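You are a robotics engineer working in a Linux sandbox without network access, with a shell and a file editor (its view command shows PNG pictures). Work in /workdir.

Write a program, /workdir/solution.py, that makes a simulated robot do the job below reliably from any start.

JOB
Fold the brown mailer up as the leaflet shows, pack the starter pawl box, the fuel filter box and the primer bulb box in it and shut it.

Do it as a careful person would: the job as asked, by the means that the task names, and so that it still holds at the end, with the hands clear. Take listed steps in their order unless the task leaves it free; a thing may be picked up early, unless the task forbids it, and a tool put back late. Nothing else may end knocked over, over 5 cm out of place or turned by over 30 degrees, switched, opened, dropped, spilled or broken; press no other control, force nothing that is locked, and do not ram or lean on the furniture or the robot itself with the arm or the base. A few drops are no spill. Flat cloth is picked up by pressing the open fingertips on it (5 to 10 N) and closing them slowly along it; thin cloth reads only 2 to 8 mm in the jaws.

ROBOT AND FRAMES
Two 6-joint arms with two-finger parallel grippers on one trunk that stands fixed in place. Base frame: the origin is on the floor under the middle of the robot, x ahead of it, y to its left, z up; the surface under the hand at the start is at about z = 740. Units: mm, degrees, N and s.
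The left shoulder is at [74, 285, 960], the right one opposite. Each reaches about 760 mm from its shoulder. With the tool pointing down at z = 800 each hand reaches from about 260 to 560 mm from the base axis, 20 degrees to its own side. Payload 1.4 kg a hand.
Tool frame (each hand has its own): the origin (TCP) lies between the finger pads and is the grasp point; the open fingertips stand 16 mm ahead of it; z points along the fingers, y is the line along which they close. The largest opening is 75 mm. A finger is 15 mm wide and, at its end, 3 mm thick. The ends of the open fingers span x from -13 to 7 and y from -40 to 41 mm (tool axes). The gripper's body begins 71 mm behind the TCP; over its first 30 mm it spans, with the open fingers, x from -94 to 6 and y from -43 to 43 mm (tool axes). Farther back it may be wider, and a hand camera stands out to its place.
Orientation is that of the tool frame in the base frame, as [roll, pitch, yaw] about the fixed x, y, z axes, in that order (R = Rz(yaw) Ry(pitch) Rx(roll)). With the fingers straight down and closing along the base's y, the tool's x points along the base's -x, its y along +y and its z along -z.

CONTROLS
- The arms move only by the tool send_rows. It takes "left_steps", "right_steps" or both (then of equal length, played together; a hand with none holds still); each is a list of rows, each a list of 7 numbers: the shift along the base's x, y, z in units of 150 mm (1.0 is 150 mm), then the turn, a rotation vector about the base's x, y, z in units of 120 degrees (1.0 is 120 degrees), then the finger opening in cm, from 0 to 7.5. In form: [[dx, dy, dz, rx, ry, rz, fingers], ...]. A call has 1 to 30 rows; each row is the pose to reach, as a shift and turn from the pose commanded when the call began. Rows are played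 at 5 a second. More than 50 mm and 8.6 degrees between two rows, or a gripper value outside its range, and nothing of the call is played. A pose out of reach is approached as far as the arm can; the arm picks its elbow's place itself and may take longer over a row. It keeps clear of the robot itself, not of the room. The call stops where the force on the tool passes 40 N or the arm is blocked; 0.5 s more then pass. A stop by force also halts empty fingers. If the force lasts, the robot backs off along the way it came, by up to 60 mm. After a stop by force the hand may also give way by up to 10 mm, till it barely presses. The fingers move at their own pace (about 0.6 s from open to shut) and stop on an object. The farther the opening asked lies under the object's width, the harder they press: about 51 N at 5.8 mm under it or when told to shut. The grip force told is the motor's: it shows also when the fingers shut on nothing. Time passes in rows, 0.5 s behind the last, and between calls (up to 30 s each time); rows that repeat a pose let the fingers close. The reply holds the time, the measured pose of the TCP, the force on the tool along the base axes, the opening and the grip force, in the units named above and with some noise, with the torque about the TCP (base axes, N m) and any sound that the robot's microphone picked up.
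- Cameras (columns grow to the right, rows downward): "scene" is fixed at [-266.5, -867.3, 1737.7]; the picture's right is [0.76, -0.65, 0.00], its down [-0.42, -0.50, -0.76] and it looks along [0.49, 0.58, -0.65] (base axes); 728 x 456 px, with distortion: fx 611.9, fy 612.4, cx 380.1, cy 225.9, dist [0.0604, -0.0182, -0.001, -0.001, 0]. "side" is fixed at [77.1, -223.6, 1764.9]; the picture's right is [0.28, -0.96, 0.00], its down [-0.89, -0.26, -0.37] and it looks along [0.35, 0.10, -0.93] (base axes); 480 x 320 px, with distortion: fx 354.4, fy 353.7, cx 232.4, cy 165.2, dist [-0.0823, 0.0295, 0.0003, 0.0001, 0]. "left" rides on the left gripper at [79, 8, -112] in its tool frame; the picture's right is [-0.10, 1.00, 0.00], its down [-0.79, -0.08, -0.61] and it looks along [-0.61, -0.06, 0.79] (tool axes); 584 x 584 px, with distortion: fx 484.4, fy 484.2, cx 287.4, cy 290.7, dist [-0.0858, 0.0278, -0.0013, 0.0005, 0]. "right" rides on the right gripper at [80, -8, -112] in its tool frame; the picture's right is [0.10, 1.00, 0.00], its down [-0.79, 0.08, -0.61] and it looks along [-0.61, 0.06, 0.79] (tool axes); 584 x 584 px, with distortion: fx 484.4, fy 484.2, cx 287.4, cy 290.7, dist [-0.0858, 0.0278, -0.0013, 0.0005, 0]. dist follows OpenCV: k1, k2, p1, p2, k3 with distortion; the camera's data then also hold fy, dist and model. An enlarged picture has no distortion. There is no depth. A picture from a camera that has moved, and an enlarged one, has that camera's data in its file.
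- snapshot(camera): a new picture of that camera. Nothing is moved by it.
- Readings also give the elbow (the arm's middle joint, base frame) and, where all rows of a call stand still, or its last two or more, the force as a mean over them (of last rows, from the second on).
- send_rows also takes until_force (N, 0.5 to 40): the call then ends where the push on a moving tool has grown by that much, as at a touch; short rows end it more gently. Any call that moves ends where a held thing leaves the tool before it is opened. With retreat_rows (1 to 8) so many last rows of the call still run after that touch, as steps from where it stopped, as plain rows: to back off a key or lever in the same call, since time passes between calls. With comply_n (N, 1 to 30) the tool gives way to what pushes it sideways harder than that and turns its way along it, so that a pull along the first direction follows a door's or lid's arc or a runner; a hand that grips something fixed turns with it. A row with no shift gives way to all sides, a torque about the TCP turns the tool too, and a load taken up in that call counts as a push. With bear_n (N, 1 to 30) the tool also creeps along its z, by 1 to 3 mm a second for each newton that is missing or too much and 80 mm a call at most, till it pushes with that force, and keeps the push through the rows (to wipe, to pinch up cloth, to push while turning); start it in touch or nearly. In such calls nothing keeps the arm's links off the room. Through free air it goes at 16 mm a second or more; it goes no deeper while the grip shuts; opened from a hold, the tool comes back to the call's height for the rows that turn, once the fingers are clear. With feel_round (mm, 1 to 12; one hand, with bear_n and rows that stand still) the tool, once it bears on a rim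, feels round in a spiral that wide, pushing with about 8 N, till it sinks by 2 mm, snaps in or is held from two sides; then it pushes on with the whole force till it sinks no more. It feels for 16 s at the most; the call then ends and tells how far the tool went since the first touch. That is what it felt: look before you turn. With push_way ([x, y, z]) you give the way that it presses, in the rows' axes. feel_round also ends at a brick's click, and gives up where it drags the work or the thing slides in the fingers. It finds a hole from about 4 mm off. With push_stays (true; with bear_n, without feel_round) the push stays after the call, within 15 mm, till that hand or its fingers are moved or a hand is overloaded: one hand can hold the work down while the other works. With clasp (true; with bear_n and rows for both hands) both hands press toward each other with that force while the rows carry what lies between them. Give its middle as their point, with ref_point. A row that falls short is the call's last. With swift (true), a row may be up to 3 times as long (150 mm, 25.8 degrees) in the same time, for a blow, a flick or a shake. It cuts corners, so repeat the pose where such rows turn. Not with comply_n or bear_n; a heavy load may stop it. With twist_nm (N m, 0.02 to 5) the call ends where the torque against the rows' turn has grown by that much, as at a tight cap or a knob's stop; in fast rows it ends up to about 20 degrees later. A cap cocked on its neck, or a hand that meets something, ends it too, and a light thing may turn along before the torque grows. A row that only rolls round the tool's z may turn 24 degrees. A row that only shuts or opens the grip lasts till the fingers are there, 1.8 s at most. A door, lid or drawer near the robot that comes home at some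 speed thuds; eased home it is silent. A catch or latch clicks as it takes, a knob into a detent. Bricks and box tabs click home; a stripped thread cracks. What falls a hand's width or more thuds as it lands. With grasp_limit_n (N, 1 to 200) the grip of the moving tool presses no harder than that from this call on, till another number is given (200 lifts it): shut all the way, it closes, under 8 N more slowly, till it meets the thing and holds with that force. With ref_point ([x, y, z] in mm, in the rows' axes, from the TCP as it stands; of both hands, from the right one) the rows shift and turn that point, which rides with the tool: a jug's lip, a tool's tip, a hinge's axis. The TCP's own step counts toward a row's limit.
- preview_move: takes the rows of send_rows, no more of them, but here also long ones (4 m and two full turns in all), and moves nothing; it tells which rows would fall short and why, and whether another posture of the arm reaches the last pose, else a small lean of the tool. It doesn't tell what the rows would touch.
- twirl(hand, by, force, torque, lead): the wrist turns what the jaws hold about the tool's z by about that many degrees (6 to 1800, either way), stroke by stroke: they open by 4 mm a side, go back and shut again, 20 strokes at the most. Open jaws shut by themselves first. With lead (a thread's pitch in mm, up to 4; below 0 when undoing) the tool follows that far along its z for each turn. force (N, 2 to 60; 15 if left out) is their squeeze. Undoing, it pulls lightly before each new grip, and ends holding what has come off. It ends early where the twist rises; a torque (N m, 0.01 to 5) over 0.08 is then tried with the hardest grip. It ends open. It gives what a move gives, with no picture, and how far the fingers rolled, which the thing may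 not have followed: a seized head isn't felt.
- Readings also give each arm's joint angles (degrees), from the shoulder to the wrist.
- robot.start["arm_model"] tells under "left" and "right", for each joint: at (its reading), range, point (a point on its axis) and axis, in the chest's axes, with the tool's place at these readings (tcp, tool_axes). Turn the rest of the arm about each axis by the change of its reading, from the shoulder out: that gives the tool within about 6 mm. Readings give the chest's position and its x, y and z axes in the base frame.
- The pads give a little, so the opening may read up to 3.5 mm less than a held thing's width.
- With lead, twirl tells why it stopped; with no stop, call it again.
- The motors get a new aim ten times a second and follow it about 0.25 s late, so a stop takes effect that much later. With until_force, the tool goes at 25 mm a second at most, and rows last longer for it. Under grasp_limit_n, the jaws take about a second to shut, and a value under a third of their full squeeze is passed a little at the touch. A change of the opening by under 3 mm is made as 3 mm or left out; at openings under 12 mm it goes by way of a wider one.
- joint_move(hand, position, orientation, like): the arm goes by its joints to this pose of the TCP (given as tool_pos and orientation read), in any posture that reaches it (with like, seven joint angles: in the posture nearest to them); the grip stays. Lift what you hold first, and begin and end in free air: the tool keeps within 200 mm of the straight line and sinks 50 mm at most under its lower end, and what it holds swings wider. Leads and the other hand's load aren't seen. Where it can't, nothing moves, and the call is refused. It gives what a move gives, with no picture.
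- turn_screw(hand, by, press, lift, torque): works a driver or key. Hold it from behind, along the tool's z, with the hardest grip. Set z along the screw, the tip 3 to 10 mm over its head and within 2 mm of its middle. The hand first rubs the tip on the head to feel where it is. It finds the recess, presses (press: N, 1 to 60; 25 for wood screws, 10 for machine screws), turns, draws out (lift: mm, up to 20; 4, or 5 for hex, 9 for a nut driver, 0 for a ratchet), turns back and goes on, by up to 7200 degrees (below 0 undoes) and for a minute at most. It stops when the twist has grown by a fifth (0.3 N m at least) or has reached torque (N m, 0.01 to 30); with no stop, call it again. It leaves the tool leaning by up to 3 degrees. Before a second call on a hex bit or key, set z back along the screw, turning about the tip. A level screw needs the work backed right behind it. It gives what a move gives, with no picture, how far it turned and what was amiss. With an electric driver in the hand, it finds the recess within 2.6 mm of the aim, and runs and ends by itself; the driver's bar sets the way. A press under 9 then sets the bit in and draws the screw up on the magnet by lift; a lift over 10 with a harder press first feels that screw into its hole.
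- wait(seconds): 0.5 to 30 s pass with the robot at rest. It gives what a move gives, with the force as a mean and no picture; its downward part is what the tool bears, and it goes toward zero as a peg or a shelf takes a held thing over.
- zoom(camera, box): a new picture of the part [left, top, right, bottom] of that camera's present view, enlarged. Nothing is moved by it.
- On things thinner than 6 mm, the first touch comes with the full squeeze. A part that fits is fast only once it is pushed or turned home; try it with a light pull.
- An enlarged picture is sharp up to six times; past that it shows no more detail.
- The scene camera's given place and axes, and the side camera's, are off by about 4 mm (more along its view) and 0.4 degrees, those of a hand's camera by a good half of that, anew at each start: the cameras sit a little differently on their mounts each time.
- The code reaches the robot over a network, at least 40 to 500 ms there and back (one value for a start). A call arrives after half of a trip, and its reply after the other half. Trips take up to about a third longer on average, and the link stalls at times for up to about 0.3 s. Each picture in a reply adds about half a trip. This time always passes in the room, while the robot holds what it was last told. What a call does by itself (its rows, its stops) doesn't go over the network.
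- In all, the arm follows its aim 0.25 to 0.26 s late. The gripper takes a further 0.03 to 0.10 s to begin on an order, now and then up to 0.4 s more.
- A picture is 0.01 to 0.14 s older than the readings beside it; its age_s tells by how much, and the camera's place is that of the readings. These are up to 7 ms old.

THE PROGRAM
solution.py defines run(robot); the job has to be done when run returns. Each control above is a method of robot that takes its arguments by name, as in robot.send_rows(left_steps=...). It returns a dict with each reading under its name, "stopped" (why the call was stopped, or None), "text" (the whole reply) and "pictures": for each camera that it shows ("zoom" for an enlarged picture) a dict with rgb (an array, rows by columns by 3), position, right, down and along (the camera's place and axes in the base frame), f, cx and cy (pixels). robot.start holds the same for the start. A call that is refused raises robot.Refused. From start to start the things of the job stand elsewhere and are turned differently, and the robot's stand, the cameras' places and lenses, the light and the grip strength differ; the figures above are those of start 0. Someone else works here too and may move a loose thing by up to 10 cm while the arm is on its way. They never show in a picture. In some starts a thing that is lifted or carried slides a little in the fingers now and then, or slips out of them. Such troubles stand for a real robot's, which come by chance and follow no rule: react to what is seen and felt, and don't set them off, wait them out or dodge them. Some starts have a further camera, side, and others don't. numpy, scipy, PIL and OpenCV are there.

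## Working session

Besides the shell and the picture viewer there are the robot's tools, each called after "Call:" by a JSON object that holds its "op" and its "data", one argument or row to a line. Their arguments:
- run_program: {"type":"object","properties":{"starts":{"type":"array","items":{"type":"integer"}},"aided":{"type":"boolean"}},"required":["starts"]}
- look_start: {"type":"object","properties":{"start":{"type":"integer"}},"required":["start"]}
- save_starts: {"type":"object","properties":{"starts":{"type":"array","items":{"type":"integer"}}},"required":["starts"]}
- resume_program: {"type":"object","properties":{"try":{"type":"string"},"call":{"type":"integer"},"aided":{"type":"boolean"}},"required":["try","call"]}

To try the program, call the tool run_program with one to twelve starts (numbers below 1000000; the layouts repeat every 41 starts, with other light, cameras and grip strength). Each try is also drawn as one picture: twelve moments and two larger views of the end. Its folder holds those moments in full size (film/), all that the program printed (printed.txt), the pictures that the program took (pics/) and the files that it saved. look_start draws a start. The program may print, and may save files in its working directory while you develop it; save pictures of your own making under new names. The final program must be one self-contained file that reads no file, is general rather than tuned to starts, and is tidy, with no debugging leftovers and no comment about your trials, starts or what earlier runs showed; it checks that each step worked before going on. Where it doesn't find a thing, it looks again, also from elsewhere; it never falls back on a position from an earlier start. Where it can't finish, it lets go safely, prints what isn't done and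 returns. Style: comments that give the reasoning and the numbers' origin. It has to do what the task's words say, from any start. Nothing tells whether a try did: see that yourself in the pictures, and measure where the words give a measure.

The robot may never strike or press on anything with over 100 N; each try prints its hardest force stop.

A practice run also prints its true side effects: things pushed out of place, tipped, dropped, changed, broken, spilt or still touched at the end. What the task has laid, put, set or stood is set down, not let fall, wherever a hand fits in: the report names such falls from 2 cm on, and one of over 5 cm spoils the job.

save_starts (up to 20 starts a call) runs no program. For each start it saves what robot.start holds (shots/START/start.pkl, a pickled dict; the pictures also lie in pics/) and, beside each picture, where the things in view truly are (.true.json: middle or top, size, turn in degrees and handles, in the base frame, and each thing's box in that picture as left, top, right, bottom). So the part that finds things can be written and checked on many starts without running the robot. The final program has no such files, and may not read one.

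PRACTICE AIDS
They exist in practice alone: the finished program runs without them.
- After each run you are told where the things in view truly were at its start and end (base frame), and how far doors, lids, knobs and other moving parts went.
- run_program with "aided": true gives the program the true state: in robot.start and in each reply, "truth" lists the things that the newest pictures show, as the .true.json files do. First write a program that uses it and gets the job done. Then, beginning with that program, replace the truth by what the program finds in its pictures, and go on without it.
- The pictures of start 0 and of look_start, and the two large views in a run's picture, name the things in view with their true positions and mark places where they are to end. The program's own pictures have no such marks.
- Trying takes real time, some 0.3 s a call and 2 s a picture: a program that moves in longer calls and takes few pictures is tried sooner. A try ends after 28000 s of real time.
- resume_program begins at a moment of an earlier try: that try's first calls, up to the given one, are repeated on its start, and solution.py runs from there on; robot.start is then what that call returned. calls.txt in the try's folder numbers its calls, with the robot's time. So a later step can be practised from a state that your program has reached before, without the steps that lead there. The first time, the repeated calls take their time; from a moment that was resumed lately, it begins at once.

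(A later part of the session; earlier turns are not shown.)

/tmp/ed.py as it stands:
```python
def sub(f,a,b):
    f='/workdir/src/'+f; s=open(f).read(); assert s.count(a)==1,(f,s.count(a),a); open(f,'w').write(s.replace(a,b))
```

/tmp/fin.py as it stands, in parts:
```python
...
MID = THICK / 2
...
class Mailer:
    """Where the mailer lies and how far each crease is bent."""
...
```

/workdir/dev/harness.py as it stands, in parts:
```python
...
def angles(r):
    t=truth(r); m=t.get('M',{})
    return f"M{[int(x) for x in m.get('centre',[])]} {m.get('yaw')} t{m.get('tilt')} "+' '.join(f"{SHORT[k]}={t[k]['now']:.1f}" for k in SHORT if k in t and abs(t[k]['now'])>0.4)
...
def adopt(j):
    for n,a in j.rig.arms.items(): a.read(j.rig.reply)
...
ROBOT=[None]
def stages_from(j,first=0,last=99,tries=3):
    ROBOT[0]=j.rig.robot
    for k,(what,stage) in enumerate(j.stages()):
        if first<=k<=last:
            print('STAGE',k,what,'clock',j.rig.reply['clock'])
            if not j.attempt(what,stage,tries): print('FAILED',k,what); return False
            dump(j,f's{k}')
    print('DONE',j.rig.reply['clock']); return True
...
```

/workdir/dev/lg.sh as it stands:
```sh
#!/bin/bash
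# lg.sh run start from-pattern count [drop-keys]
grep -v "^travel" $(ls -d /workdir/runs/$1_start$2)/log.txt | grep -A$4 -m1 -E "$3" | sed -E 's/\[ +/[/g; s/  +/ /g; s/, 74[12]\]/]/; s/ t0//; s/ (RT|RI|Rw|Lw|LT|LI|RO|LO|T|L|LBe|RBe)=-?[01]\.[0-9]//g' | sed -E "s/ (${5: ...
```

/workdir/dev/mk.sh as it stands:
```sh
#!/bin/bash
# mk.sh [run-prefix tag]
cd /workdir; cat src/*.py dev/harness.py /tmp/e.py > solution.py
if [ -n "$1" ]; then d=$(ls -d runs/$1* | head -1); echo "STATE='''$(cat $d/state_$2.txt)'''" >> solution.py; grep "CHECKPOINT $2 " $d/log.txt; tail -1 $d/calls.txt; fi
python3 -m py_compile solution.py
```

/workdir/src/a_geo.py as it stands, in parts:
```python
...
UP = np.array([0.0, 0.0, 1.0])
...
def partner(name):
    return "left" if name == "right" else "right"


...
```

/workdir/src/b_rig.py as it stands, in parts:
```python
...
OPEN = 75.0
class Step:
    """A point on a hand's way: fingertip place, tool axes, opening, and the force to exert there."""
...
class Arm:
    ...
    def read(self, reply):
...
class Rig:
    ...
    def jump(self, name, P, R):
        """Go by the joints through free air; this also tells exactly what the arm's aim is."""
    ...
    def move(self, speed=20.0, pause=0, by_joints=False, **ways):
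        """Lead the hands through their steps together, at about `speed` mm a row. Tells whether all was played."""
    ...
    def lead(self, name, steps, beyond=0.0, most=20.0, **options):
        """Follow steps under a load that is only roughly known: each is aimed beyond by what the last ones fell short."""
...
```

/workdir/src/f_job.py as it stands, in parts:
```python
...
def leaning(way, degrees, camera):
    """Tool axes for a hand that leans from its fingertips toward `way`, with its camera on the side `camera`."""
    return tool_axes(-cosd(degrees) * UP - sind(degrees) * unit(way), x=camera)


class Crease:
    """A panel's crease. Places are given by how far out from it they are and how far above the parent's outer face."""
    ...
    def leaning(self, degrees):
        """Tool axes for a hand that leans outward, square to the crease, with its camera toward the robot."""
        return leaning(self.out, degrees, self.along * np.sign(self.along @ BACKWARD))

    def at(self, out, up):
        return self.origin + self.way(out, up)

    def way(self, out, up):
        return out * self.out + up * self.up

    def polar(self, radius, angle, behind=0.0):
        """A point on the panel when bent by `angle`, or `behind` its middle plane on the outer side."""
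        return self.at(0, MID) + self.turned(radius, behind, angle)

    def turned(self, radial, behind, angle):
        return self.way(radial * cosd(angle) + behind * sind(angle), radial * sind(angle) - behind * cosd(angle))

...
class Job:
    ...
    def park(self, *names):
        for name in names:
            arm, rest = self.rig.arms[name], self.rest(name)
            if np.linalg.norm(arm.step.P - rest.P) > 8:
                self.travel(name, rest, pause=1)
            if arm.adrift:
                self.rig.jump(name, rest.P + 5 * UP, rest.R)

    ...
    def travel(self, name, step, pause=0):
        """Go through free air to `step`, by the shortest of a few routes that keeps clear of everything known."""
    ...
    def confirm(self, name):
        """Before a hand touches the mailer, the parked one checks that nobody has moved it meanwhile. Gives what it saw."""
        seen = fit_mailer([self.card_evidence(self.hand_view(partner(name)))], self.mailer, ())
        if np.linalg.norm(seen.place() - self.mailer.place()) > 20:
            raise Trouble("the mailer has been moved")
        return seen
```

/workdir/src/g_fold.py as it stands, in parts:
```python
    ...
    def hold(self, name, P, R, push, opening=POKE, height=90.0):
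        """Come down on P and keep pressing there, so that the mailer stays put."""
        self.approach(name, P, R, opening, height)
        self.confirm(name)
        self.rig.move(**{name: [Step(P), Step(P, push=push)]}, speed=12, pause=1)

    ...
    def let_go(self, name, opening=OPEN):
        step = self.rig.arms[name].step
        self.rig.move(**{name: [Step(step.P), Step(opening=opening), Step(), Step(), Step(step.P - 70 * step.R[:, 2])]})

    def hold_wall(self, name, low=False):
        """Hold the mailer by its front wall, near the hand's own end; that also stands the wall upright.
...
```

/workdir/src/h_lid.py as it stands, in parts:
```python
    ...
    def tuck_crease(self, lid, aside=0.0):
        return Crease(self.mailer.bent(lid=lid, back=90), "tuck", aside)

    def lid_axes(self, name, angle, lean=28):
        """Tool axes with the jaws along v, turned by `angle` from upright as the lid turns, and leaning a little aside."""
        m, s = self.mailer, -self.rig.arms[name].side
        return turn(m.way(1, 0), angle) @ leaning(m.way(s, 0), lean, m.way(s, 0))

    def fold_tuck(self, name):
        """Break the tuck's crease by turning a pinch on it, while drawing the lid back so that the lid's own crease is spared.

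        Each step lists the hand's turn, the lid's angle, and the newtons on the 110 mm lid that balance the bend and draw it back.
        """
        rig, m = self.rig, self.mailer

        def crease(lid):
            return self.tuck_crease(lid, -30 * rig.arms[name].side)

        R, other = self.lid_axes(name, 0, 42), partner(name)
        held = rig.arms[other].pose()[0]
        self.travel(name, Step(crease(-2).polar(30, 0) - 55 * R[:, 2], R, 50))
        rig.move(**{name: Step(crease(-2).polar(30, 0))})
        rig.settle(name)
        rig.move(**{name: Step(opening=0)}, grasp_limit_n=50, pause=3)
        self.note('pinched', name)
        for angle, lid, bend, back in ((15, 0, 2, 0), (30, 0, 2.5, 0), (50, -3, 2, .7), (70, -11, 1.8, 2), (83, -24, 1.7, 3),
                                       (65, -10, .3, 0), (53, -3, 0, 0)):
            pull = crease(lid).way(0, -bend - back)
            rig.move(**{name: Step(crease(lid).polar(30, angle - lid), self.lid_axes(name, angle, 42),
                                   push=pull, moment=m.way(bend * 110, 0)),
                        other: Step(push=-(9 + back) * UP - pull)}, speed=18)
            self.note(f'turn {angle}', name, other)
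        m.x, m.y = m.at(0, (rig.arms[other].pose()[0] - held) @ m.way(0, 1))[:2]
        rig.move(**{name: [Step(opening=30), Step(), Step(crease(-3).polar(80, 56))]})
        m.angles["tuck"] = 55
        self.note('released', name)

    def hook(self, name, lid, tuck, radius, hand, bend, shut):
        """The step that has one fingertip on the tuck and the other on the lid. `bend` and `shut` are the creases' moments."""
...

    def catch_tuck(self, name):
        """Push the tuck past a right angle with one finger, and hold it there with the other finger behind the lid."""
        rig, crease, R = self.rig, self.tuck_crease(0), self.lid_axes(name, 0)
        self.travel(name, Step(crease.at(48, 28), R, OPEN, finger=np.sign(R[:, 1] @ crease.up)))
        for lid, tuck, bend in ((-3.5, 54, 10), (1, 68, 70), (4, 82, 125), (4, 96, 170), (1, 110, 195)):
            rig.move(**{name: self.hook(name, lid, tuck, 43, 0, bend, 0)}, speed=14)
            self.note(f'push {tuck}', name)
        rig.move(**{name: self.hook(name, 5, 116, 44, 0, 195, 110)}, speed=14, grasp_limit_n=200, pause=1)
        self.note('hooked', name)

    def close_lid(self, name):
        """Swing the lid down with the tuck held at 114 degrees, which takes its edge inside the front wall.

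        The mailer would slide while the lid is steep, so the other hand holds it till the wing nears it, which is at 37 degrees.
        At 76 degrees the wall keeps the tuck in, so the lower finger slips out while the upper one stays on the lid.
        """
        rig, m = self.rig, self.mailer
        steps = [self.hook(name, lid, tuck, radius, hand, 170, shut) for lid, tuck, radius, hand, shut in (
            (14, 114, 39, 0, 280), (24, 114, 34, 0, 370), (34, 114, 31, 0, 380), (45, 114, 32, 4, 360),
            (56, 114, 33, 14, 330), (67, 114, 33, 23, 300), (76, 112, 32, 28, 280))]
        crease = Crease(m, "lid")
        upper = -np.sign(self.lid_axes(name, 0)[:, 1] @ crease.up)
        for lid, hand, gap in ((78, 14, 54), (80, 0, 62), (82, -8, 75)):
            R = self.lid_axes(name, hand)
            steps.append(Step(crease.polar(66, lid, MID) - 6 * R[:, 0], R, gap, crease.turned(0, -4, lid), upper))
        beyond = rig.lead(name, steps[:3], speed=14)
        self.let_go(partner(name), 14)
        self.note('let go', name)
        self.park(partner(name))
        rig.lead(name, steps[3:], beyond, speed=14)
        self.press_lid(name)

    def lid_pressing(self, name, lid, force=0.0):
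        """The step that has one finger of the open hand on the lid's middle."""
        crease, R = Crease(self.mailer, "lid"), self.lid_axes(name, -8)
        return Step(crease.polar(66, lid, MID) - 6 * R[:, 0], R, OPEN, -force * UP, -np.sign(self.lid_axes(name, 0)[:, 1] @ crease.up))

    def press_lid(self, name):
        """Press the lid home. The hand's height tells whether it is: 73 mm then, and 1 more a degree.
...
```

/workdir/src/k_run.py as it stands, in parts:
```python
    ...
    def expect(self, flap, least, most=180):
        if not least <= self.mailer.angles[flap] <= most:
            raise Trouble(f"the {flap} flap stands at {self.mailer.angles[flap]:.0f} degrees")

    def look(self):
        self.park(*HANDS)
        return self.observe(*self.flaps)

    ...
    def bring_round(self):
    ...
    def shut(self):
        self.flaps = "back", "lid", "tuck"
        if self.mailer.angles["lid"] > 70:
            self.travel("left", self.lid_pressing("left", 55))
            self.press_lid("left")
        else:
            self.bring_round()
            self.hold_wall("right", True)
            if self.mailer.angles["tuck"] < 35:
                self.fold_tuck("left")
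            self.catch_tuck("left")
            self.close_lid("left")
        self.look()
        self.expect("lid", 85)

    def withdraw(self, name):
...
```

```bash
cd /workdir; cat > /tmp/p.py <<'E'
exec(open('/tmp/ed.py').read())
sub('h_lid.py','''    def catch_tuck(self, name):
        """Push the tuck past a right angle with one finger, and hold it there with the other finger behind the lid."""
        rig, crease, R = self.rig, self.tuck_crease(0), self.lid_axes(name, 0)
''','''    def catch_tuck(self, name, rest):
        """Push the tuck past a right angle with one finger, and hold it there with the other finger behind the lid.

        `rest` is the angle at which the lid stands by itself.
        """
        rig, crease, R = self.rig, self.tuck_crease(rest), self.lid_axes(name, 0)
''')
sub('h_lid.py','self.hook(name, lid, tuck, 43, 0, bend, 0)','self.hook(name, rest + lid, tuck, 43, 0, bend, 0)')
sub('h_lid.py','self.hook(name, 5, 116, 44, 0, 195, 110)','self.hook(name, rest + 5, 116, 44, 0, 195, 110)')
sub('h_lid.py','''    def close_lid(self, name):
        """Swing the lid down with the tuck held at 114 degrees, which takes its edge inside the front wall.

        The mailer would slide while the lid is steep, so the other hand holds it till the wing nears it, which is at 37 degrees.
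''','''    def close_lid(self, name, rest):
        """Swing the lid down with the tuck held at over 105 degrees, which takes its edge inside the front wall.

        While the lid is steep the mailer is apt to slide, so the other hand holds it until the wing comes by (at 37 degrees),
        and the fingers move up toward the tuck's crease, where they wedge more firmly.
''')
sub('h_lid.py','''        rig, m = self.rig, self.mailer
        steps = [self.hook(name, lid, tuck, radius, hand, 170, shut) for lid, tuck, radius, hand, shut in (
            (14, 114, 39, 0, 280), (24, 114, 34, 0, 370), (34, 114, 31, 0, 380), (45, 114, 32, 4, 360),
            (56, 114, 33, 14, 330), (67, 114, 33, 23, 300), (76, 112, 32, 28, 280))]''','''        rig, m = self.rig, self.mailer
        steps = [self.hook(name, max(lid, rest + 6), tuck, radius, hand, 170, shut) for lid, tuck, radius, hand, shut in (
            (14, 114, 39, 0, 280), (24, 114, 34, 0, 370), (33, 116, 32, 0, 380), (45, 119, 34, 4, 360),
            (56, 120, 35, 14, 330), (67, 118, 34, 23, 300), (76, 114, 32, 28, 280))]''')
sub('k_run.py','''        if self.mailer.angles["lid"] > 70:
            self.travel("left", self.lid_pressing("left", 55))
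            self.press_lid("left")
        else:
            self.bring_round()
            self.hold_wall("right", True)
            if self.mailer.angles["tuck"] < 35:
                self.fold_tuck("left")
            self.catch_tuck("left")
            self.close_lid("left")
        self.look()
        self.expect("lid", 85)
''','''        again = self.mailer.angles["lid"] > 70
        if again:
            self.travel("left", self.lid_pressing("left", 55))
            self.press_lid("left")
        else:
            self.expect("lid", -30, 32)  # farther down, it bars the way to the front wall
            self.bring_round()
            self.hold_wall("right", True)
            rest = self.mailer.angles["lid"] if self.mailer.angles["tuck"] > 35 else 0
            if self.mailer.angles["tuck"] <= 35:
                self.fold_tuck("left")
            self.catch_tuck("left", rest)
            self.close_lid("left", rest)
        self.look()
        self.expect("lid", 83 if again else 86)  # the outline of a lid that is right down is matched by 84 to 90 degrees
''')
E
python3 /tmp/p.py
cat > /tmp/e.py <<'E'
def experiment(robot,j,g,m):
    ROBOT[0]=robot; adopt(j)
    for n,a in g.arms.items():
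        a.opening=75; r=j.rest(n); g.jump(n,r.P+5*UP,r.R)
    A=dict(front=90,back=90,lid=0,tuck=55,wingL=88,wingR=88)
    for t in 'LR': A.update({'outer'+t:90,'top'+t:90,'inner'+t:90,'frontear'+t:90,'backear'+t:90})
    j.boxes={}
    j.mailer=Mailer(398,0,-90,A); j.flaps=("back","lid","tuck"); j.look()
    stages_from(j,11,11,4)
E
dev/mk.sh 121_start109 s0
```

```text
CHECKPOINT s0 clock 92.8 calls 53
53 92.8 s send_rows
```

Call:
{"op": "resume_program", "data": {
  "try": "119_start109",
  "call": 556,
  "aided": true
}}

```text
start 109: the program ran to its end; ended at 998 s after 42 calls; force stops 0; side effects: order flap is still touched; picture: runs/126_start109/film.png
truly, at the start (base frame, mm): brown mailer middle [454.0, -288.0, 741.0], turned 66.0 degrees; starter pawl box middle [329.0, 135.0, 751.0], turned -26.0 degrees; brown mailer inside top [451.0, -287.0, 743.0], turned 66.0 degrees; fuel filter box middle [461.0, 219.0, 752.0], turned -126.0 degrees; primer bulb box middle [577.0, -501.0, 750.0], turned 122.0 degrees; brown mailer left back ear middle [327.0, -364.0, 741.0], turned to 0.0 degrees (shut 90.0, open 0.0); brown mailer left lid wing middle [250.0, -319.0, 741.0], turned to 0.0 degrees (shut 90.0, open 0.0); brown mailer back wall middle [374.0, -253.0, 741.0], turned to -0.0 degrees (shut 90.0, open 0.0); brown mailer lid middle [295.0, -219.0, 741.0], turned to -0.0 degrees (shut 90.0, open 0.0); brown mailer left outer wall middle [402.0, -408.0, 741.0], turned to -0.0 degrees (shut 90.0, open 0.0); brown mailer left wall top middle [388.0, -440.0, 741.0], turned to 0.0 degrees (shut 90.0, open 0.0); brown mailer right lid wing middle [338.0, -117.0, 741.0], turned to 0.0 degrees (shut 90.0, open 0.0); brown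 mailer left inner wall middle [375.0, -471.0, 741.0], turned to 0.0 degrees (shut 90.0, open 0.0); brown mailer tuck flap middle [219.0, -185.0, 741.0], turned to -0.0 degrees (shut 90.0, open 0.0); brown mailer left front ear middle [486.0, -433.0, 741.0], turned to -0.0 degrees (shut 90.0, open 0.0); brown mailer right back ear middle [423.0, -144.0, 741.0], turned to 0.0 degrees (shut 90.0, open 0.0)
truly, at the end (base frame, mm): brown mailer middle [480.0, -22.0, 741.0], turned -92.0 degrees; starter pawl box middle [485.0, 42.0, 754.0], turned -2.0 degrees; brown mailer inside top [484.0, -22.0, 743.0], turned -92.0 degrees; fuel filter box middle [493.0, -14.0, 755.0], turned 177.0 degrees; primer bulb box middle [499.0, -84.0, 753.0], turned 176.0 degrees; brown mailer right lid wing middle [487.0, -110.0, 843.0], turned to 88.7 degrees (shut 90.0, open 0.0); brown mailer right wall top middle [477.0, -117.0, 805.0], turned to 89.1 degrees (shut 90.0, open 0.0); brown mailer right front ear middle [445.0, -116.0, 772.0], turned to 89.5 degrees (shut 90.0, open 0.0); brown mailer tuck flap middle [464.0, -22.0, 885.0], turned to 100.2 degrees (shut 90.0, open 0.0); brown mailer right inner wall middle [477.0, -114.0, 774.0], turned to 90.3 degrees (shut 90.0, open 0.0); brown mailer front wall middle [424.0, -20.0, 773.0], turned to 89.6 degrees (shut 90.0, open 0.0); brown mailer right outer wall middle [477.0, -121.0, 773.0], turned to 89.6 degrees (shut 90.0, open 0.0); brown mailer lid middle [512.0, -23.0, 853.0], turned to 26.6 degrees (shut 90.0, open 0.0); brown mailer back wall middle [537.0, -24.0, 773.0], turned to 90.3 degrees (shut 90.0, open 0.0); brown mailer left lid wing middle [494.0, 65.0, 843.0], turned to 87.5 degrees (shut 90.0, open 0.0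); brown mailer left wall top middle [484.0, 73.0, 804.0], turned to 93.4 degrees (shut 90.0, open 0.0)
truly, parts that move: brown mailer left back ear turns from 90 (shut) to 0 (open) degrees: 0 at the start, 0 to 89.5 on the way, 89.5 at the end; brown mailer left lid wing turns from 90 (shut) to 0 (open) degrees: 0 at the start, 0 to 88 on the way, 87.5 at the end; brown mailer back wall turns from 90 (shut) to 0 (open) degrees: -0 at the start, -0 to 91.2 on the way, 90.3 at the end; brown mailer lid turns from 90 (shut) to 0 (open) degrees: -0 at the start, -0 to 44.4 on the way, 26.6 at the end; brown mailer left outer wall turns from 90 (shut) to 0 (open) degrees: -0 at the start, -0 to 89.6 on the way, 89.6 at the end; brown mailer left wall top turns from 90 (shut) to 0 (open) degrees: 0 at the start, 0 to 93.5 on the way, 93.4 at the end; brown mailer right lid wing turns from 90 (shut) to 0 (open) degrees: 0 at the start, 0 to 89 on the way, 88.7 at the end; brown mailer left inner wall turns from 90 (shut) to 0 (open) degrees: 0 at the start, 0 to 86 on the way, 86 at the end
```

```bash
cd /workdir; dev/lg.sh 126 109 OBS 46 "RO|LO|RT|LBe|RBe|RFe|LFe|RI|LT|LI|F|B" 200
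```

```text
OBS 5 [327.1 24.6 -99.9] moved [-70.9 24.6 -9.9] err [-2.9 1.6 1.1] fit 0.028 cpu 0.4 back 90/nan lid 19/19 tuck 67/66
STAGE 11 shutting the lid clock 952.7
OBS 7 [332.4 28.3 -102.2] moved [5.3 3.7 -2.3] err [1.4 5.3 -1.2] fit 0.041 cpu 0.1
pinched ('left', -45, -1) 4/4 l [-45.7 -56.4 36.1] miss [-0.7 0.1 -0.4] F[0. 0.1 -0.1] o20 M[330, 23, 743] -101.0 t1 L=17.6 T=72.6 Lw=87.6
carried l [-22.1 9.3 38.4] miss [0.4 -1.4 -1.1] F[0. 0.2 -0. ] o2 M[398, -3, 743] -91.0 t1 L=17.1 T=73.2 Lw=87.6
OBS 22 [384.4 13.8 -90.4] moved [-13.6 13.8 -0.4] err [-3.6 1.8 0.6] fit 0.037 cpu 0.3 back 90/nan lid 20/21 tuck 62/62
OBS 24 [401.3 -21.6 -88.2] moved [16.9 -35.4 2.2] err [-6.7 2.4 0.8] fit 0.158 cpu 0.4 lid 20/44 tuck 62/102
While shutting the lid: the mailer has been moved.
OBS 28 [409.7 -20.8 -90. ] moved [25.3 -34.6 0.4] err [-3.3 2.2 1. ] fit 0.036 cpu 0.6 back 92/nan lid 21/22 tuck 80/78
OBS 30 [430.7 -19.6 -90.4] moved [20.9 1.2 -0.4] err [-3.3 3.4 0.6] fit 0.050 cpu 0.1
While shutting the lid: the mailer has been moved.
OBS 34 [440.8 -18.9 -90.4] moved [31. 1.9 -0.4] err [-2.2 3.1 0.6] fit 0.035 cpu 0.4 back 92/nan lid 19/21 tuck 79/78
OBS 36 [451.3 -50.8 -91.2] moved [10.5 -32. -0.8] err [-7.7 -2.8 -2.2] fit 0.150 cpu 0.4 tuck 79/103
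While shutting the lid: the mailer has been moved.
OBS 40 [462.3 -42.8 -91.1] moved [21.5 -24. -0.7] err [-1.7 3.2 0.9] fit 0.037 cpu 0.4 back 92/nan lid 18/20 tuck 79/78
OBS 42 [477.3 -20.5 -91.2] moved [15. 22.3 -0.1] err [-2.7 1.5 0.8] fit 0.093 cpu 0.5 tuck 79/100
While shutting the lid: the mailer has been moved.
FAILED 11 shutting the lid
```

```bash
cd /workdir; python3 - <<'E'
s=open('src/h_lid.py').read()
a=s.index('    def catch_tuck'); b=s.index('    def lid_pressing')
s=s[:a]+'''    def catch_tuck(self, name):
        """Push the tuck past a right angle with one finger, hold it there with the other behind the lid, and start the lid.

        While the lid is steep the mailer is apt to slide, so the other hand holds it until the wing comes by (at 37 degrees),
        and the fingers move up toward the tuck's crease, where they wedge more firmly.
        """
        rig, crease, R = self.rig, self.tuck_crease(0), self.lid_axes(name, 0)
        self.travel(name, Step(crease.at(48, 28), R, OPEN, finger=np.sign(R[:, 1] @ crease.up)))
        for lid, tuck, bend in ((-3.5, 54, 10), (1, 68, 70), (4, 82, 125), (4, 96, 170), (1, 110, 195)):
            rig.move(**{name: self.hook(name, lid, tuck, 43, 0, bend, 0)}, speed=14)
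            self.note(f'push {tuck}', name)
        rig.move(**{name: self.hook(name, 5, 116, 44, 0, 195, 110)}, speed=14, grasp_limit_n=200, pause=1)
        self.note('hooked', name)
        steps = [self.hook(name, lid, tuck, radius, 0, 170, shut)
                 for lid, tuck, radius, shut in ((14, 114, 39, 280), (24, 114, 34, 370), (33, 116, 32, 380))]
        beyond = rig.lead(name, steps, speed=14)
        self.let_go(partner(name), 14)
        self.park(partner(name))
        self.close_lid(name, 33, beyond)

    def regain_tuck(self, name):
        """After a miss the tuck overhangs the front wall, which then cannot be held. So tuck and lid are squeezed together.

        That also pushes the lid down; from 60 degrees on the tuck's edge would meet the wall.
        """
        lid, tuck = self.mailer.angles["lid"], self.mailer.angles["tuck"]
        end = min(lid + 24, 58)
        steps = [self.hook(name, *angles, 40, 0, 0, 1) for angles in np.linspace((lid, tuck), (end, 120), 5)]
        self.travel(name, Step(steps[0].P + 25 * UP, steps[0].R, OPEN, finger=steps[0].finger))
        self.confirm(name)
        self.close_lid(name, end, self.rig.lead(name, steps, speed=14, grasp_limit_n=200, pause=1))

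    def close_lid(self, name, begun, beyond):
        """Swing the lid on from `begun` degrees with the tuck held at over 105, which takes its edge inside the front wall.

        At 76 degrees the wall keeps the tuck in, so the lower finger slips out while the upper one stays on the lid.
        """
        steps = [self.hook(name, lid, tuck, radius, hand, 170, shut) for lid, tuck, radius, hand, shut in (
            (45, 119, 34, 4, 360), (56, 120, 35, 14, 330), (67, 118, 34, 23, 300), (76, 114, 32, 28, 280)) if lid > begun + 4]
        crease = Crease(self.mailer, "lid")
        upper = -np.sign(self.lid_axes(name, 0)[:, 1] @ crease.up)
        for lid, hand, gap in ((78, 14, 54), (80, 0, 62), (82, -8, 75)):
            R = self.lid_axes(name, hand)
            steps.append(Step(crease.polar(66, lid, MID) - 6 * R[:, 0], R, gap, crease.turned(0, -4, lid), upper))
        self.rig.lead(name, steps, beyond, speed=14)
        self.press_lid(name)

'''+s[b:]
open('src/h_lid.py','w').write(s)
s=open('src/k_run.py').read()
a=s.index('        again = self.mailer'); b=s.index('        self.look()\n        self.expect("lid", 83')
s=s[:a]+'''        again = self.mailer.angles["lid"] > 70
        if again:
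            self.travel("left", self.lid_pressing("left", 55))
            self.press_lid("left")
        elif self.mailer.angles["lid"] > 8 and self.mailer.angles["tuck"] > 35:
            self.regain_tuck("left")
        else:
            self.bring_round()
            self.hold_wall("right", True)
            if self.mailer.angles["tuck"] < 35:
                self.fold_tuck("left")
            self.catch_tuck("left")
'''+s[b:]
open('src/k_run.py','w').write(s)
E
sed -i 's/stages_from(j,11,11,4)/stages_from(j,11,11,2)/' /tmp/e.py; dev/mk.sh 121_start109 s0
```

```text
CHECKPOINT s0 clock 92.8 calls 53
53 92.8 s send_rows
```

Call:
{"op": "resume_program", "data": {
  "try": "119_start109",
  "call": 556,
  "aided": true
}}

```text
start 109: the program ran to its end; ended at 1001 s after 25 calls; force stops 0; side effects: none; picture: runs/127_start109/film.png
truly, at the start (base frame, mm): brown mailer middle [454.0, -288.0, 741.0], turned 66.0 degrees; starter pawl box middle [329.0, 135.0, 751.0], turned -26.0 degrees; brown mailer inside top [451.0, -287.0, 743.0], turned 66.0 degrees; fuel filter box middle [461.0, 219.0, 752.0], turned -126.0 degrees; primer bulb box middle [577.0, -501.0, 750.0], turned 122.0 degrees; brown mailer left back ear middle [327.0, -364.0, 741.0], turned to 0.0 degrees (shut 90.0, open 0.0); brown mailer left lid wing middle [250.0, -319.0, 741.0], turned to 0.0 degrees (shut 90.0, open 0.0); brown mailer back wall middle [374.0, -253.0, 741.0], turned to -0.0 degrees (shut 90.0, open 0.0); brown mailer lid middle [295.0, -219.0, 741.0], turned to -0.0 degrees (shut 90.0, open 0.0); brown mailer left outer wall middle [402.0, -408.0, 741.0], turned to -0.0 degrees (shut 90.0, open 0.0); brown mailer left wall top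 middle [388.0, -440.0, 741.0], turned to 0.0 degrees (shut 90.0, open 0.0); brown mailer right lid wing middle [338.0, -117.0, 741.0], turned to 0.0 degrees (shut 90.0, open 0.0); brown mailer left inner wall middle [375.0, -471.0, 741.0], turned to 0.0 degrees (shut 90.0, open 0.0); brown mailer tuck flap middle [219.0, -185.0, 741.0], turned to -0.0 degrees (shut 90.0, open 0.0); brown mailer left front ear middle [486.0, -433.0, 741.0], turned to -0.0 degrees (shut 90.0, open 0.0); brown mailer right back ear middle [423.0, -144.0, 741.0], turned to 0.0 degrees (shut 90.0, open 0.0)
truly, at the end (base frame, mm): brown mailer left wall top middle [338.0, 122.0, 804.0], turned to 93.4 degrees (shut 90.0, open 0.0); brown mailer left lid wing middle [337.0, 114.0, 779.0], turned to 89.0 degrees (shut 90.0, open 0.0); brown mailer left outer wall middle [338.0, 125.0, 773.0], turned to 89.6 degrees (shut 90.0, open 0.0); brown mailer left inner wall middle [337.0, 118.0, 773.0], turned to 85.9 degrees (shut 90.0, open 0.0); brown mailer right wall top middle [305.0, -66.0, 805.0], turned to 89.1 degrees (shut 90.0, open 0.0); brown mailer lid middle [322.0, 28.0, 802.0], turned to 91.4 degrees (shut 90.0, open 0.0); brown mailer right lid wing middle [307.0, -58.0, 779.0], turned to 89.1 degrees (shut 90.0, open 0.0); brown mailer right outer wall middle [304.0, -69.0, 773.0], turned to 89.6 degrees (shut 90.0, open 0.0); brown mailer right inner wall middle [305.0, -62.0, 774.0], turned to 90.2 degrees (shut 90.0, open 0.0); brown mailer back wall middle [376.0, 18.0, 773.0], turned to 91.0 degrees (shut 90.0, open 0.0); brown mailer front wall middle [265.0, 38.0, 773.0], turned to 89.4 degrees (shut 90.0, open 0.0); brown mailer tuck flap middle [268.0, 37.0, 772.0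], turned to 88.1 degrees (shut 90.0, open 0.0)
truly, parts that move: brown mailer left back ear turns from 90 (shut) to 0 (open) degrees: 0 at the start, 0 to 0 on the way, 0 at the end; brown mailer left lid wing turns from 90 (shut) to 0 (open) degrees: 0 at the start, 0 to 89 on the way, 89 at the end; brown mailer back wall turns from 90 (shut) to 0 (open) degrees: -0 at the start, -0 to 91.2 on the way, 91 at the end; brown mailer lid turns from 90 (shut) to 0 (open) degrees: -0 at the start, -0 to 91.4 on the way, 91.4 at the end; brown mailer left outer wall turns from 90 (shut) to 0 (open) degrees: -0 at the start, -0 to 89.6 on the way, 89.6 at the end; brown mailer left wall top turns from 90 (shut) to 0 (open) degrees: 0 at the start, 0 to 93.4 on the way, 93.4 at the end; brown mailer right lid wing turns from 90 (shut) to 0 (open) degrees: 0 at the start, 0 to 89.1 on the way, 89.1 at the end; brown mailer left inner wall turns from 90 (shut) to 0 (open) degrees: 0 at the start, 0 to 85.9 on the way, 85.9 at the end
```

```bash
cd /workdir; dev/lg.sh 127 109 OBS 40 "RO|LO|RT|LBe|RBe|RFe|LFe|RI|LT|LI|F|B|Rw|Lw" 200;  sed -i 's/lid=0,tuck=55/lid=50,tuck=70/' /tmp/e.py; dev/mk.sh 121_start109 s0
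```

```text
OBS 5 [327. 24.6 -99.9] moved [-71. 24.6 -9.9] err [-3. 1.6 1.1] fit 0.027 cpu 0.5 back 90/nan lid 19/19 tuck 67/66
STAGE 11 shutting the lid clock 952.7
OBS 7 [326. 25.3 -99.7] moved [-1. 0.7 0.2] err [-4. 2.3 1.3] fit 0.020 cpu 0.1
lead 0.0 l [5. 1.5 175.9] miss [-0.3 -0.1 0.2] F[0.2 0.2 -0.5] o40 M[330, 23] -101.0 L=20.0 T=67.6
lead [0. -0.2 -0.1] l [4.6 -5.6 159.5] miss [-0.9 0.3 1.5] F[0.5 0.2 -0.8] o45 M[330, 23] -101.0 L=25.5 T=79.9
lead [-0.3 -0.6 -1.1] l [4.5 -10.6 142.8] miss [-1.5 -1.2 3.4] F[1. 0.5 -1.7] o49 M[330, 23] -101.0 L=30.3 T=92.3
lead [0.5 -1.3 -2.7] l [5.3 -10.7 127.1] miss [-1.2 -2.5 5.7] F[1.5 1. -2.8] o49 M[330, 23] -101.0 L=35.9 T=105.1
lead [1.8 -1.5 -4.8] l [8.1 -5.4 112.1] miss [1.6 -1.3 6.7] F[1.1 0.7 -2.3] o49 M[334, 20] -100.0 L=42.5 T=117.8
lead [1.6 0.5 -6.1] l [8.2 -12.6 93. ] miss [3.7 3.6 0. ] F[-2.1 -1.1 -1.2] o44 M[333, 21] -100.0 L=58.3 T=127.3
lead [-1.6 3.1 -1.9] l [1.2 -19.6 82.4] miss [-1.4 5.8 -0.5] F[-1.3 -0.8 -0.3] o44 M[333, 28] -100.0 L=67.1 T=125.6
lead [-4.7 0.7 -0.2] l [0. -22.9 74. ] miss [-5.4 8.2 1.4] F[-0. 0.9 -1.4] o47 M[333, 28] -100.0 L=72.2 T=119.8
lead [-7.7 -2.5 -1.1] l [3.3 -43.9 69.4] miss [-5.8 -2. -5.4] F[-1.4 -2.8 1.6] o55 M[321, 28] -100.0 L=82.6 T=96.4
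lead [-1.6 -5. 3.5] l [3.2 -47. 75.8] miss [-7.4 -6.9 -7.9] F[-0.8 -0.8 0.1] o62 M[321, 28] -100.0 L=82.9 T=96.1
lead [3.4 -7.4 6.6] l [1.9 -47.5 81.2] miss [-10.1 -6.6 -8.6] F[-0.2 -0.4 -0.2] o75 M[321, 28] -100.0 L=83.0 T=96.0
press 6 l [2.3 -47.1 72.6] miss [-3. -0.8 -1.5] F[1. -0. -5.2] o75 M[321, 28] -100.0 L=91.3 T=88.3
press 14 l [2.7 -46.7 72.9] miss [-2.6 -0.4 -1.1] F[0.9 0.2 -13.4] o75 M[321, 28] -100.0 L=91.3 T=88.3
OBS 25 [318.1 28.4 -99.4] moved [-9. 3.8 0.5] err [-2.9 0.4 0.6] fit 0.022 cpu 0.3 back 91/91 lid 91/91 tuck 90/88
CHECKPOINT s11 clock 1000.8 calls 25
DONE 1000.8
CHECKPOINT s0 clock 92.8 calls 53
53 92.8 s send_rows
```

Call:
{"op": "resume_program", "data": {
  "try": "119_start109",
  "call": 607,
  "aided": true
}}

```text
start 109: the program ran to its end; ended at 1130 s after 45 calls; force stops 0; side effects: none; picture: runs/128_start109/film.png
truly, at the start (base frame, mm): brown mailer middle [454.0, -288.0, 741.0], turned 66.0 degrees; starter pawl box middle [329.0, 135.0, 751.0], turned -26.0 degrees; brown mailer inside top [451.0, -287.0, 743.0], turned 66.0 degrees; fuel filter box middle [461.0, 219.0, 752.0], turned -126.0 degrees; primer bulb box middle [577.0, -501.0, 750.0], turned 122.0 degrees; brown mailer left back ear middle [327.0, -364.0, 741.0], turned to 0.0 degrees (shut 90.0, open 0.0); brown mailer left lid wing middle [250.0, -319.0, 741.0], turned to 0.0 degrees (shut 90.0, open 0.0); brown mailer back wall middle [374.0, -253.0, 741.0], turned to -0.0 degrees (shut 90.0, open 0.0); brown mailer lid middle [295.0, -219.0, 741.0], turned to -0.0 degrees (shut 90.0, open 0.0); brown mailer left outer wall middle [402.0, -408.0, 741.0], turned to -0.0 degrees (shut 90.0, open 0.0); brown mailer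 left wall top middle [388.0, -440.0, 741.0], turned to 0.0 degrees (shut 90.0, open 0.0); brown mailer right lid wing middle [338.0, -117.0, 741.0], turned to 0.0 degrees (shut 90.0, open 0.0); brown mailer left inner wall middle [375.0, -471.0, 741.0], turned to 0.0 degrees (shut 90.0, open 0.0); brown mailer tuck flap middle [219.0, -185.0, 741.0], turned to -0.0 degrees (shut 90.0, open 0.0); brown mailer left front ear middle [486.0, -433.0, 741.0], turned to -0.0 degrees (shut 90.0, open 0.0); brown mailer right back ear middle [423.0, -144.0, 741.0], turned to 0.0 degrees (shut 90.0, open 0.0)
truly, at the end (base frame, mm): brown mailer middle [437.0, 19.0, 741.0], turned -87.0 degrees; starter pawl box middle [435.0, 91.0, 754.0], turned 2.0 degrees; brown mailer inside top [441.0, 19.0, 743.0], turned -87.0 degrees; fuel filter box middle [448.0, 31.0, 755.0], turned -175.0 degrees; brown mailer left lid wing middle [428.0, 106.0, 817.0], turned to 88.2 degrees (shut 90.0, open 0.0); brown mailer left wall top middle [432.0, 114.0, 804.0], turned to 93.2 degrees (shut 90.0, open 0.0); brown mailer tuck flap middle [377.0, 16.0, 854.0], turned to 61.4 degrees (shut 90.0, open 0.0); brown mailer right lid wing middle [438.0, -68.0, 817.0], turned to 88.9 degrees (shut 90.0, open 0.0); brown mailer left outer wall middle [431.0, 117.0, 773.0], turned to 89.6 degrees (shut 90.0, open 0.0); brown mailer right wall top middle [443.0, -76.0, 805.0], turned to 88.8 degrees (shut 90.0, open 0.0); brown mailer left inner wall middle [432.0, 110.0, 773.0], turned to 86.1 degrees (shut 90.0, open 0.0); brown mailer lid middle [447.0, 20.0, 836.0], turned to 54.3 degrees (shut 90.0, open 0.0); brown mailer right outer wall middle [443.0, -79.0, 773.0], turned to 89.6 degrees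 (shut 90.0, open 0.0); brown mailer front wall middle [381.0, 16.0, 773.0], turned to 91.0 degrees (shut 90.0, open 0.0); brown mailer back wall middle [493.0, 22.0, 773.0], turned to 91.2 degrees (shut 90.0, open 0.0)
truly, parts that move: brown mailer left back ear turns from 90 (shut) to 0 (open) degrees: 0 at the start, 0 to 0 on the way, 0 at the end; brown mailer left lid wing turns from 90 (shut) to 0 (open) degrees: 0 at the start, 0 to 88.9 on the way, 88.2 at the end; brown mailer back wall turns from 90 (shut) to 0 (open) degrees: -0 at the start, -0 to 91.2 on the way, 91.2 at the end; brown mailer lid turns from 90 (shut) to 0 (open) degrees: -0 at the start, -0 to 86.8 on the way, 54.3 at the end; brown mailer left outer wall turns from 90 (shut) to 0 (open) degrees: -0 at the start, -0 to 89.6 on the way, 89.6 at the end; brown mailer left wall top turns from 90 (shut) to 0 (open) degrees: 0 at the start, 0 to 93.4 on the way, 93.2 at the end; brown mailer right lid wing turns from 90 (shut) to 0 (open) degrees: 0 at the start, 0 to 88.9 on the way, 88.9 at the end; brown mailer left inner wall turns from 90 (shut) to 0 (open) degrees: 0 at the start, 0 to 86.1 on the way, 86.1 at the end
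```

```bash
cd /workdir; dev/lg.sh 128 109 OBS 40 "RO|LO|RT|LBe|RBe|RFe|LFe|RI|LT|LI|F|B|Rw|Lw" 200
```

```text
OBS 5 [412. 22.3 -88.9] moved [14. 22.3 1.1] err [-2. 2.3 1.1] fit 0.021 cpu 0.4 back 92/91 lid 53/54 tuck 62/61
STAGE 11 shutting the lid clock 1037.3
OBS 7 [412.1 22.5 -88.9] moved [0.2 0.2 -0. ] err [-1.9 2.5 1.1] fit 0.020 cpu 0.1
lead 0.0 l [4. -37.6 118.6] miss [-1.3 0.3 0.8] F[0.4 0.1 -0.7] o60 M[414, 20] -90.0 L=54.1 T=61.4
lead [-0.2 -0.9 -0.5] l [4.2 -34.9 103.9] miss [-2.1 -5.2 -2.1] F[-0. 0.3 0.7] o69 M[414, 20] -90.0 L=57.0 T=70.0
lead [3.6 -1.7 1.3] l [6.6 -23.7 97.2] miss [-0.4 -6.8 -1. ] F[-0.8 0.2 1.9] o73 M[419, 20] -89.0 L=57.7 T=81.2
lead [5.8 -0.7 1.1] l [8.6 -10.2 92.4] miss [2.5 -4.1 1.4] F[-0.5 0.2 0.9] o73 M[430, 19] -88.0 L=61.6 T=83.4
lead [4.6 1.6 -0.7] l [8. -3. 89.9] miss [4.2 -3.1 5. ] F[-0. 0.3 -0.2] o70 M[436, 19] -88.0 L=65.0 T=85.8
lead [3.5 3.4 -3.7] l [-10.1 -17.8 71.9] miss [-12.1 2.1 -9.2] F[-0.5 -0.7 0. ] o45 M[441, 29] -89.0 L=80.9 T=77.4
lead [-0.3 -7.4 5.3] l [-7.3 -19.7 68.2] miss [-20. 7.1 -10. ] F[-0.2 -0.7 0.8] o45 M[441, 28] -88.0 L=81.5 T=77.7
lead [-4.8 -16.3 8.6] l [9.3 -49.3 71.5] miss [-12.2 -6.2 -10.2] F[0.1 -1.6 -0.7] o54 M[424, 18] -87.0 L=83.3 T=71.7
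lead [3.1 -13.3 9.7] l [9. -51.2 77.7] miss [-9.7 -11.6 -9.5] F[-0.6 -0.5 -0.3] o62 M[424, 18] -87.0 L=83.6 T=70.7
lead [9.2 -10.6 9.6] l [8.5 -51.6 82.7] miss [-7.6 -12.1 -7.2] F[-0.2 0.2 -0.1] o75 M[425, 18] -87.0 L=83.9 T=69.5
press 6 l [8.6 -51.5 78.9] miss [3.3 -2.5 7.8] F[0.3 0.7 -4.9] o75 M[425, 18] -87.0 L=85.9 T=56.6
press 14 l [8.6 -51.4 78.1] miss [3.3 -2.4 7. ] F[-0.3 0.7 -11.9] o75 M[425, 18] -87.0 L=86.4 T=49.7
OBS 24 [422.3 19.6 -86.5] moved [10.3 -2.7 2.4] err [-1.7 1.6 0.5] fit 0.025 cpu 0.3 back 92/91 lid 53/54 tuck 62/61
While shutting the lid: the lid flap stands at 53 degrees.
OBS 26 [422.4 19.7 -86.5] moved [0.1 0.1 0. ] err [-1.6 1.7 0.5] fit 0.025 cpu 0.3 back 92/91 lid 53/54 tuck 62/61
OBS 28 [422.4 20.1 -86.6] moved [0.1 0.4 -0.1] err [-1.6 2.1 0.4] fit 0.025 cpu 0.1
lead 0.0 l [3.8 -36.8 118.9] miss [-1.5 1.1 1. ] F[0.8 0.2 -1.4] o60 M[424, 18] -87.0 L=54.3 T=61.4
lead [-0.7 -1.1 -0.7] l [6.5 -32.6 106.6] miss [0.2 -2.4 0.8] F[-0.2 0.1 0.4] o69 M[424, 18] -87.0 L=56.1 T=71.0
lead [1.5 -0.1 -0.8] l [6.4 -23.8 98.3] miss [0.9 -4.8 2.1] F[0.1 0.4 -0. ] o73 M[428, 18] -87.0 L=57.3 T=81.3
lead [3.8 0.8 -1.7] l [6.7 -12.6 91.3] miss [2. -4.5 3.1] F[0. 0.3 -0.1] o73 M[438, 18] -87.0 L=63.1 T=82.8
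lead [4.2 1.8 -2.7] l [7.7 -3.9 87.5] miss [3.9 -3.7 4.6] F[-0.1 0.3 -0.3] o70 M[445, 18] -86.0 L=67.4 T=85.7
lead [3.7 3.5 -4. ] l [-9. -16.8 70.8] miss [-11.1 2.7 -9.9] F[-0.6 -0.6 -0.3] o45 M[452, 28] -86.0 L=81.6 T=77.3
lead [-0.3 -6.8 5.7] l [-7.9 -19.6 69.2] miss [-20. 7.6 -9.4] F[-0.3 -0.9 1.1] o45 M[452, 28] -86.0 L=81.4 T=77.2
lead [-4.5 -16.3 8.3] l [8.3 -48. 71.1] miss [-13. -4.5 -10.3] F[-0.1 -1.7 -0.7] o54 M[438, 19] -87.0 L=83.5 T=70.7
lead [2.3 -13.8 9.7] l [7.2 -49.4 77.5] miss [-12.1 -8.4 -9.7] F[0.1 -0.4 -1. ] o62 M[438, 19] -87.0 L=83.8 T=69.5
lead [7.1 -12.2 9.7] l [7.7 -50.6 82.4] miss [-10.2 -8.4 -7.6] F[0.4 0. -1.3] o75 M[438, 19] -87.0 L=84.1 T=68.4
press 6 l [6.9 -50.3 78.4] miss [1.6 -1.3 7.2] F[0.7 0.5 -5.2] o75 M[438, 19] -87.0 L=86.0 T=54.7
press 14 l [8.2 -51. 78.6] miss [2.9 -2. 7.4] F[0.6 0.7 -13.2] o75 M[438, 19] -87.0 L=86.3 T=51.6
OBS 45 [435. 20.9 -86. ] moved [12.6 1.2 0.4] err [-2. 1.9 1. ] fit 0.025 cpu 0.3 back 92/91 lid 53/54 tuck 62/61
While shutting the lid: the lid flap stands at 53 degrees.
FAILED 11 shutting the lid
```

```bash
cd /workdir; cat > /tmp/p.py <<'E'
exec(open('/tmp/ed.py').read())
sub('h_lid.py','''        That also pushes the lid down; from 60 degrees on the tuck's edge would meet the wall.
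        """
        lid, tuck = self.mailer.angles["lid"], self.mailer.angles["tuck"]
        end = min(lid + 24, 58)
''','''        That also pushes the lid down; from 60 degrees on the tuck's edge would meet the wall. A lid that is already far down
        gives the rear finger no purchase, so the other hand then stands behind the back wall as a stop.
        """
        m, s = self.mailer, self.rig.arms[name].side
        lid, tuck = m.angles["lid"], m.angles["tuck"]
        end = min(lid + 24, 57)
        if lid > 35:
            self.hold(partner(name), m.at(10 * s, 68, 50), leaning(m.way(s, 0), 35, m.way(s, 0)), np.zeros(3))
''')
sub('h_lid.py','''        self.confirm(name)
        self.close_lid(name, end''','''        self.close_lid(name, end''')
E
python3 /tmp/p.py; sed -i 's/stages_from(j,11,11,2)/stages_from(j,11,11,1)/' /tmp/e.py; dev/mk.sh 121_start109 s0
```

```text
CHECKPOINT s0 clock 92.8 calls 53
53 92.8 s send_rows
```

Call:
{"op": "resume_program", "data": {
  "try": "119_start109",
  "call": 607,
  "aided": true
}}

```text
start 109: the program ran to its end; ended at 1053 s after 18 calls; force stops 0; side effects: order lid is still touched; order flap is still touched; picture: runs/129_start109/film.png
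truly, at the start (base frame, mm): brown mailer middle [454.0, -288.0, 741.0], turned 66.0 degrees; starter pawl box middle [329.0, 135.0, 751.0], turned -26.0 degrees; brown mailer inside top [451.0, -287.0, 743.0], turned 66.0 degrees; fuel filter box middle [461.0, 219.0, 752.0], turned -126.0 degrees; primer bulb box middle [577.0, -501.0, 750.0], turned 122.0 degrees; brown mailer left back ear middle [327.0, -364.0, 741.0], turned to 0.0 degrees (shut 90.0, open 0.0); brown mailer left lid wing middle [250.0, -319.0, 741.0], turned to 0.0 degrees (shut 90.0, open 0.0); brown mailer back wall middle [374.0, -253.0, 741.0], turned to -0.0 degrees (shut 90.0, open 0.0); brown mailer lid middle [295.0, -219.0, 741.0], turned to -0.0 degrees (shut 90.0, open 0.0); brown mailer left outer wall middle [402.0, -408.0, 741.0], turned to -0.0 degrees (shut 90.0, open 0.0); brown mailer left wall top middle [388.0, -440.0, 741.0], turned to 0.0 degrees (shut 90.0, open 0.0); brown mailer right lid wing middle [338.0, -117.0, 741.0], turned to 0.0 degrees (shut 90.0, open 0.0); brown mailer left inner wall middle [375.0, -471.0, 741.0], turned to 0.0 degrees (shut 90.0, open 0.0); brown mailer tuck flap middle [219.0, -185.0, 741.0], turned to -0.0 degrees (shut 90.0, open 0.0); brown mailer left front ear middle [486.0, -433.0, 741.0], turned to -0.0 degrees (shut 90.0, open 0.0); brown mailer right back ear middle [423.0, -144.0, 741.0], turned to 0.0 degrees (shut 90.0, open 0.0)
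truly, at the end (base frame, mm): brown mailer middle [416.0, 19.0, 741.0], turned -89.0 degrees; starter pawl box middle [423.0, 83.0, 754.0], turned 1.0 degrees; fuel filter box middle [432.0, 29.0, 755.0], turned -178.0 degrees; brown mailer tuck flap middle [360.0, 18.0, 844.0], turned to 79.5 degrees (shut 90.0, open 0.0); brown mailer lid middle [425.0, 19.0, 834.0], turned to 55.8 degrees (shut 90.0, open 0.0); brown mailer back wall middle [472.0, 20.0, 773.0], turned to 91.1 degrees (shut 90.0, open 0.0); brown mailer front wall middle [360.0, 18.0, 773.0], turned to 90.9 degrees (shut 90.0, open 0.0); brown mailer right lid wing middle [414.0, -68.0, 815.0], turned to 88.9 degrees (shut 90.0, open 0.0); brown mailer left lid wing middle [411.0, 107.0, 815.0], turned to 88.3 degrees (shut 90.0, open 0.0); brown mailer right wall top middle [418.0, -76.0, 805.0], turned to 88.9 degrees (shut 90.0, open 0.0); brown mailer right outer wall middle [418.0, -79.0, 773.0], turned to 89.6 degrees (shut 90.0, open 0.0); brown mailer left wall top middle [414.0, 114.0, 804.0], turned to 93.3 degrees (shut 90.0, open 0.0); brown mailer left inner wall middle [414.0, 110.0, 773.0], turned to 86.0 degrees (shut 90.0, open 0.0); brown mailer left outer wall middle [414.0, 118.0, 773.0], turned to 89.6 degrees (shut 90.0, open 0.0); leaflet middle [795.0, -106.0, 873.0], turned -79.0 degrees
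truly, parts that move: brown mailer left back ear turns from 90 (shut) to 0 (open) degrees: 0 at the start, 0 to 0 on the way, 0 at the end; brown mailer left lid wing turns from 90 (shut) to 0 (open) degrees: 0 at the start, 0 to 88.3 on the way, 88.3 at the end; brown mailer back wall turns from 90 (shut) to 0 (open) degrees: -0 at the start, -0 to 91.2 on the way, 91.1 at the end; brown mailer lid turns from 90 (shut) to 0 (open) degrees: -0 at the start, -0 to 56.2 on the way, 55.8 at the end; brown mailer left outer wall turns from 90 (shut) to 0 (open) degrees: -0 at the start, -0 to 89.6 on the way, 89.6 at the end; brown mailer left wall top turns from 90 (shut) to 0 (open) degrees: 0 at the start, 0 to 93.3 on the way, 93.3 at the end; brown mailer right lid wing turns from 90 (shut) to 0 (open) degrees: 0 at the start, 0 to 88.9 on the way, 88.9 at the end; brown mailer left inner wall turns from 90 (shut) to 0 (open) degrees: 0 at the start, 0 to 86 on the way, 86 at the end
```

```bash
cd /workdir; dev/lg.sh 129 109 OBS 40 "RO|LO|RT|LBe|RBe|RFe|LFe|RI|LT|LI|F|B|Rw|Lw" 200; grep travel runs/129*/log.txt
```

```text
OBS 5 [412.2 22.1 -88.9] moved [14.2 22.1 1.1] err [-1.8 2.1 1.1] fit 0.021 cpu 0.5 back 92/91 lid 53/54 tuck 62/61
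STAGE 11 shutting the lid clock 1037.3
OBS 12 [412.5 21.7 -88.8] moved [0.3 -0.5 0.1] err [-1.5 1.7 1.2] fit 0.022 cpu 0.1
lead 0.0 l [4.7 -36.9 119.7] miss [-0.6 1.3 2. ] F[0.7 0.3 -1.2] o60 M[414, 20] -90.0 L=54.1 T=61.4
lead [-0.9 -0.4 -1.4] l [5.3 -35.1 106.3] miss [-0.4 -4.5 0.8] F[0.2 0.6 -0.1] o68 M[414, 20] -90.0 L=56.2 T=69.4
lead [2.9 -0.3 -1. ] l [11. -30. 104.1] miss [5.3 -12.1 7.2] F[-0.3 1.3 0.2] o73 M[414, 19] -89.0 L=55.2 T=75.2
While shutting the lid: a move fell short.
FAILED 11 shutting the lid
travel right 0.0 1 [159.2  44.8]
travel left -0.5 1 [173.5  -8.4]
```

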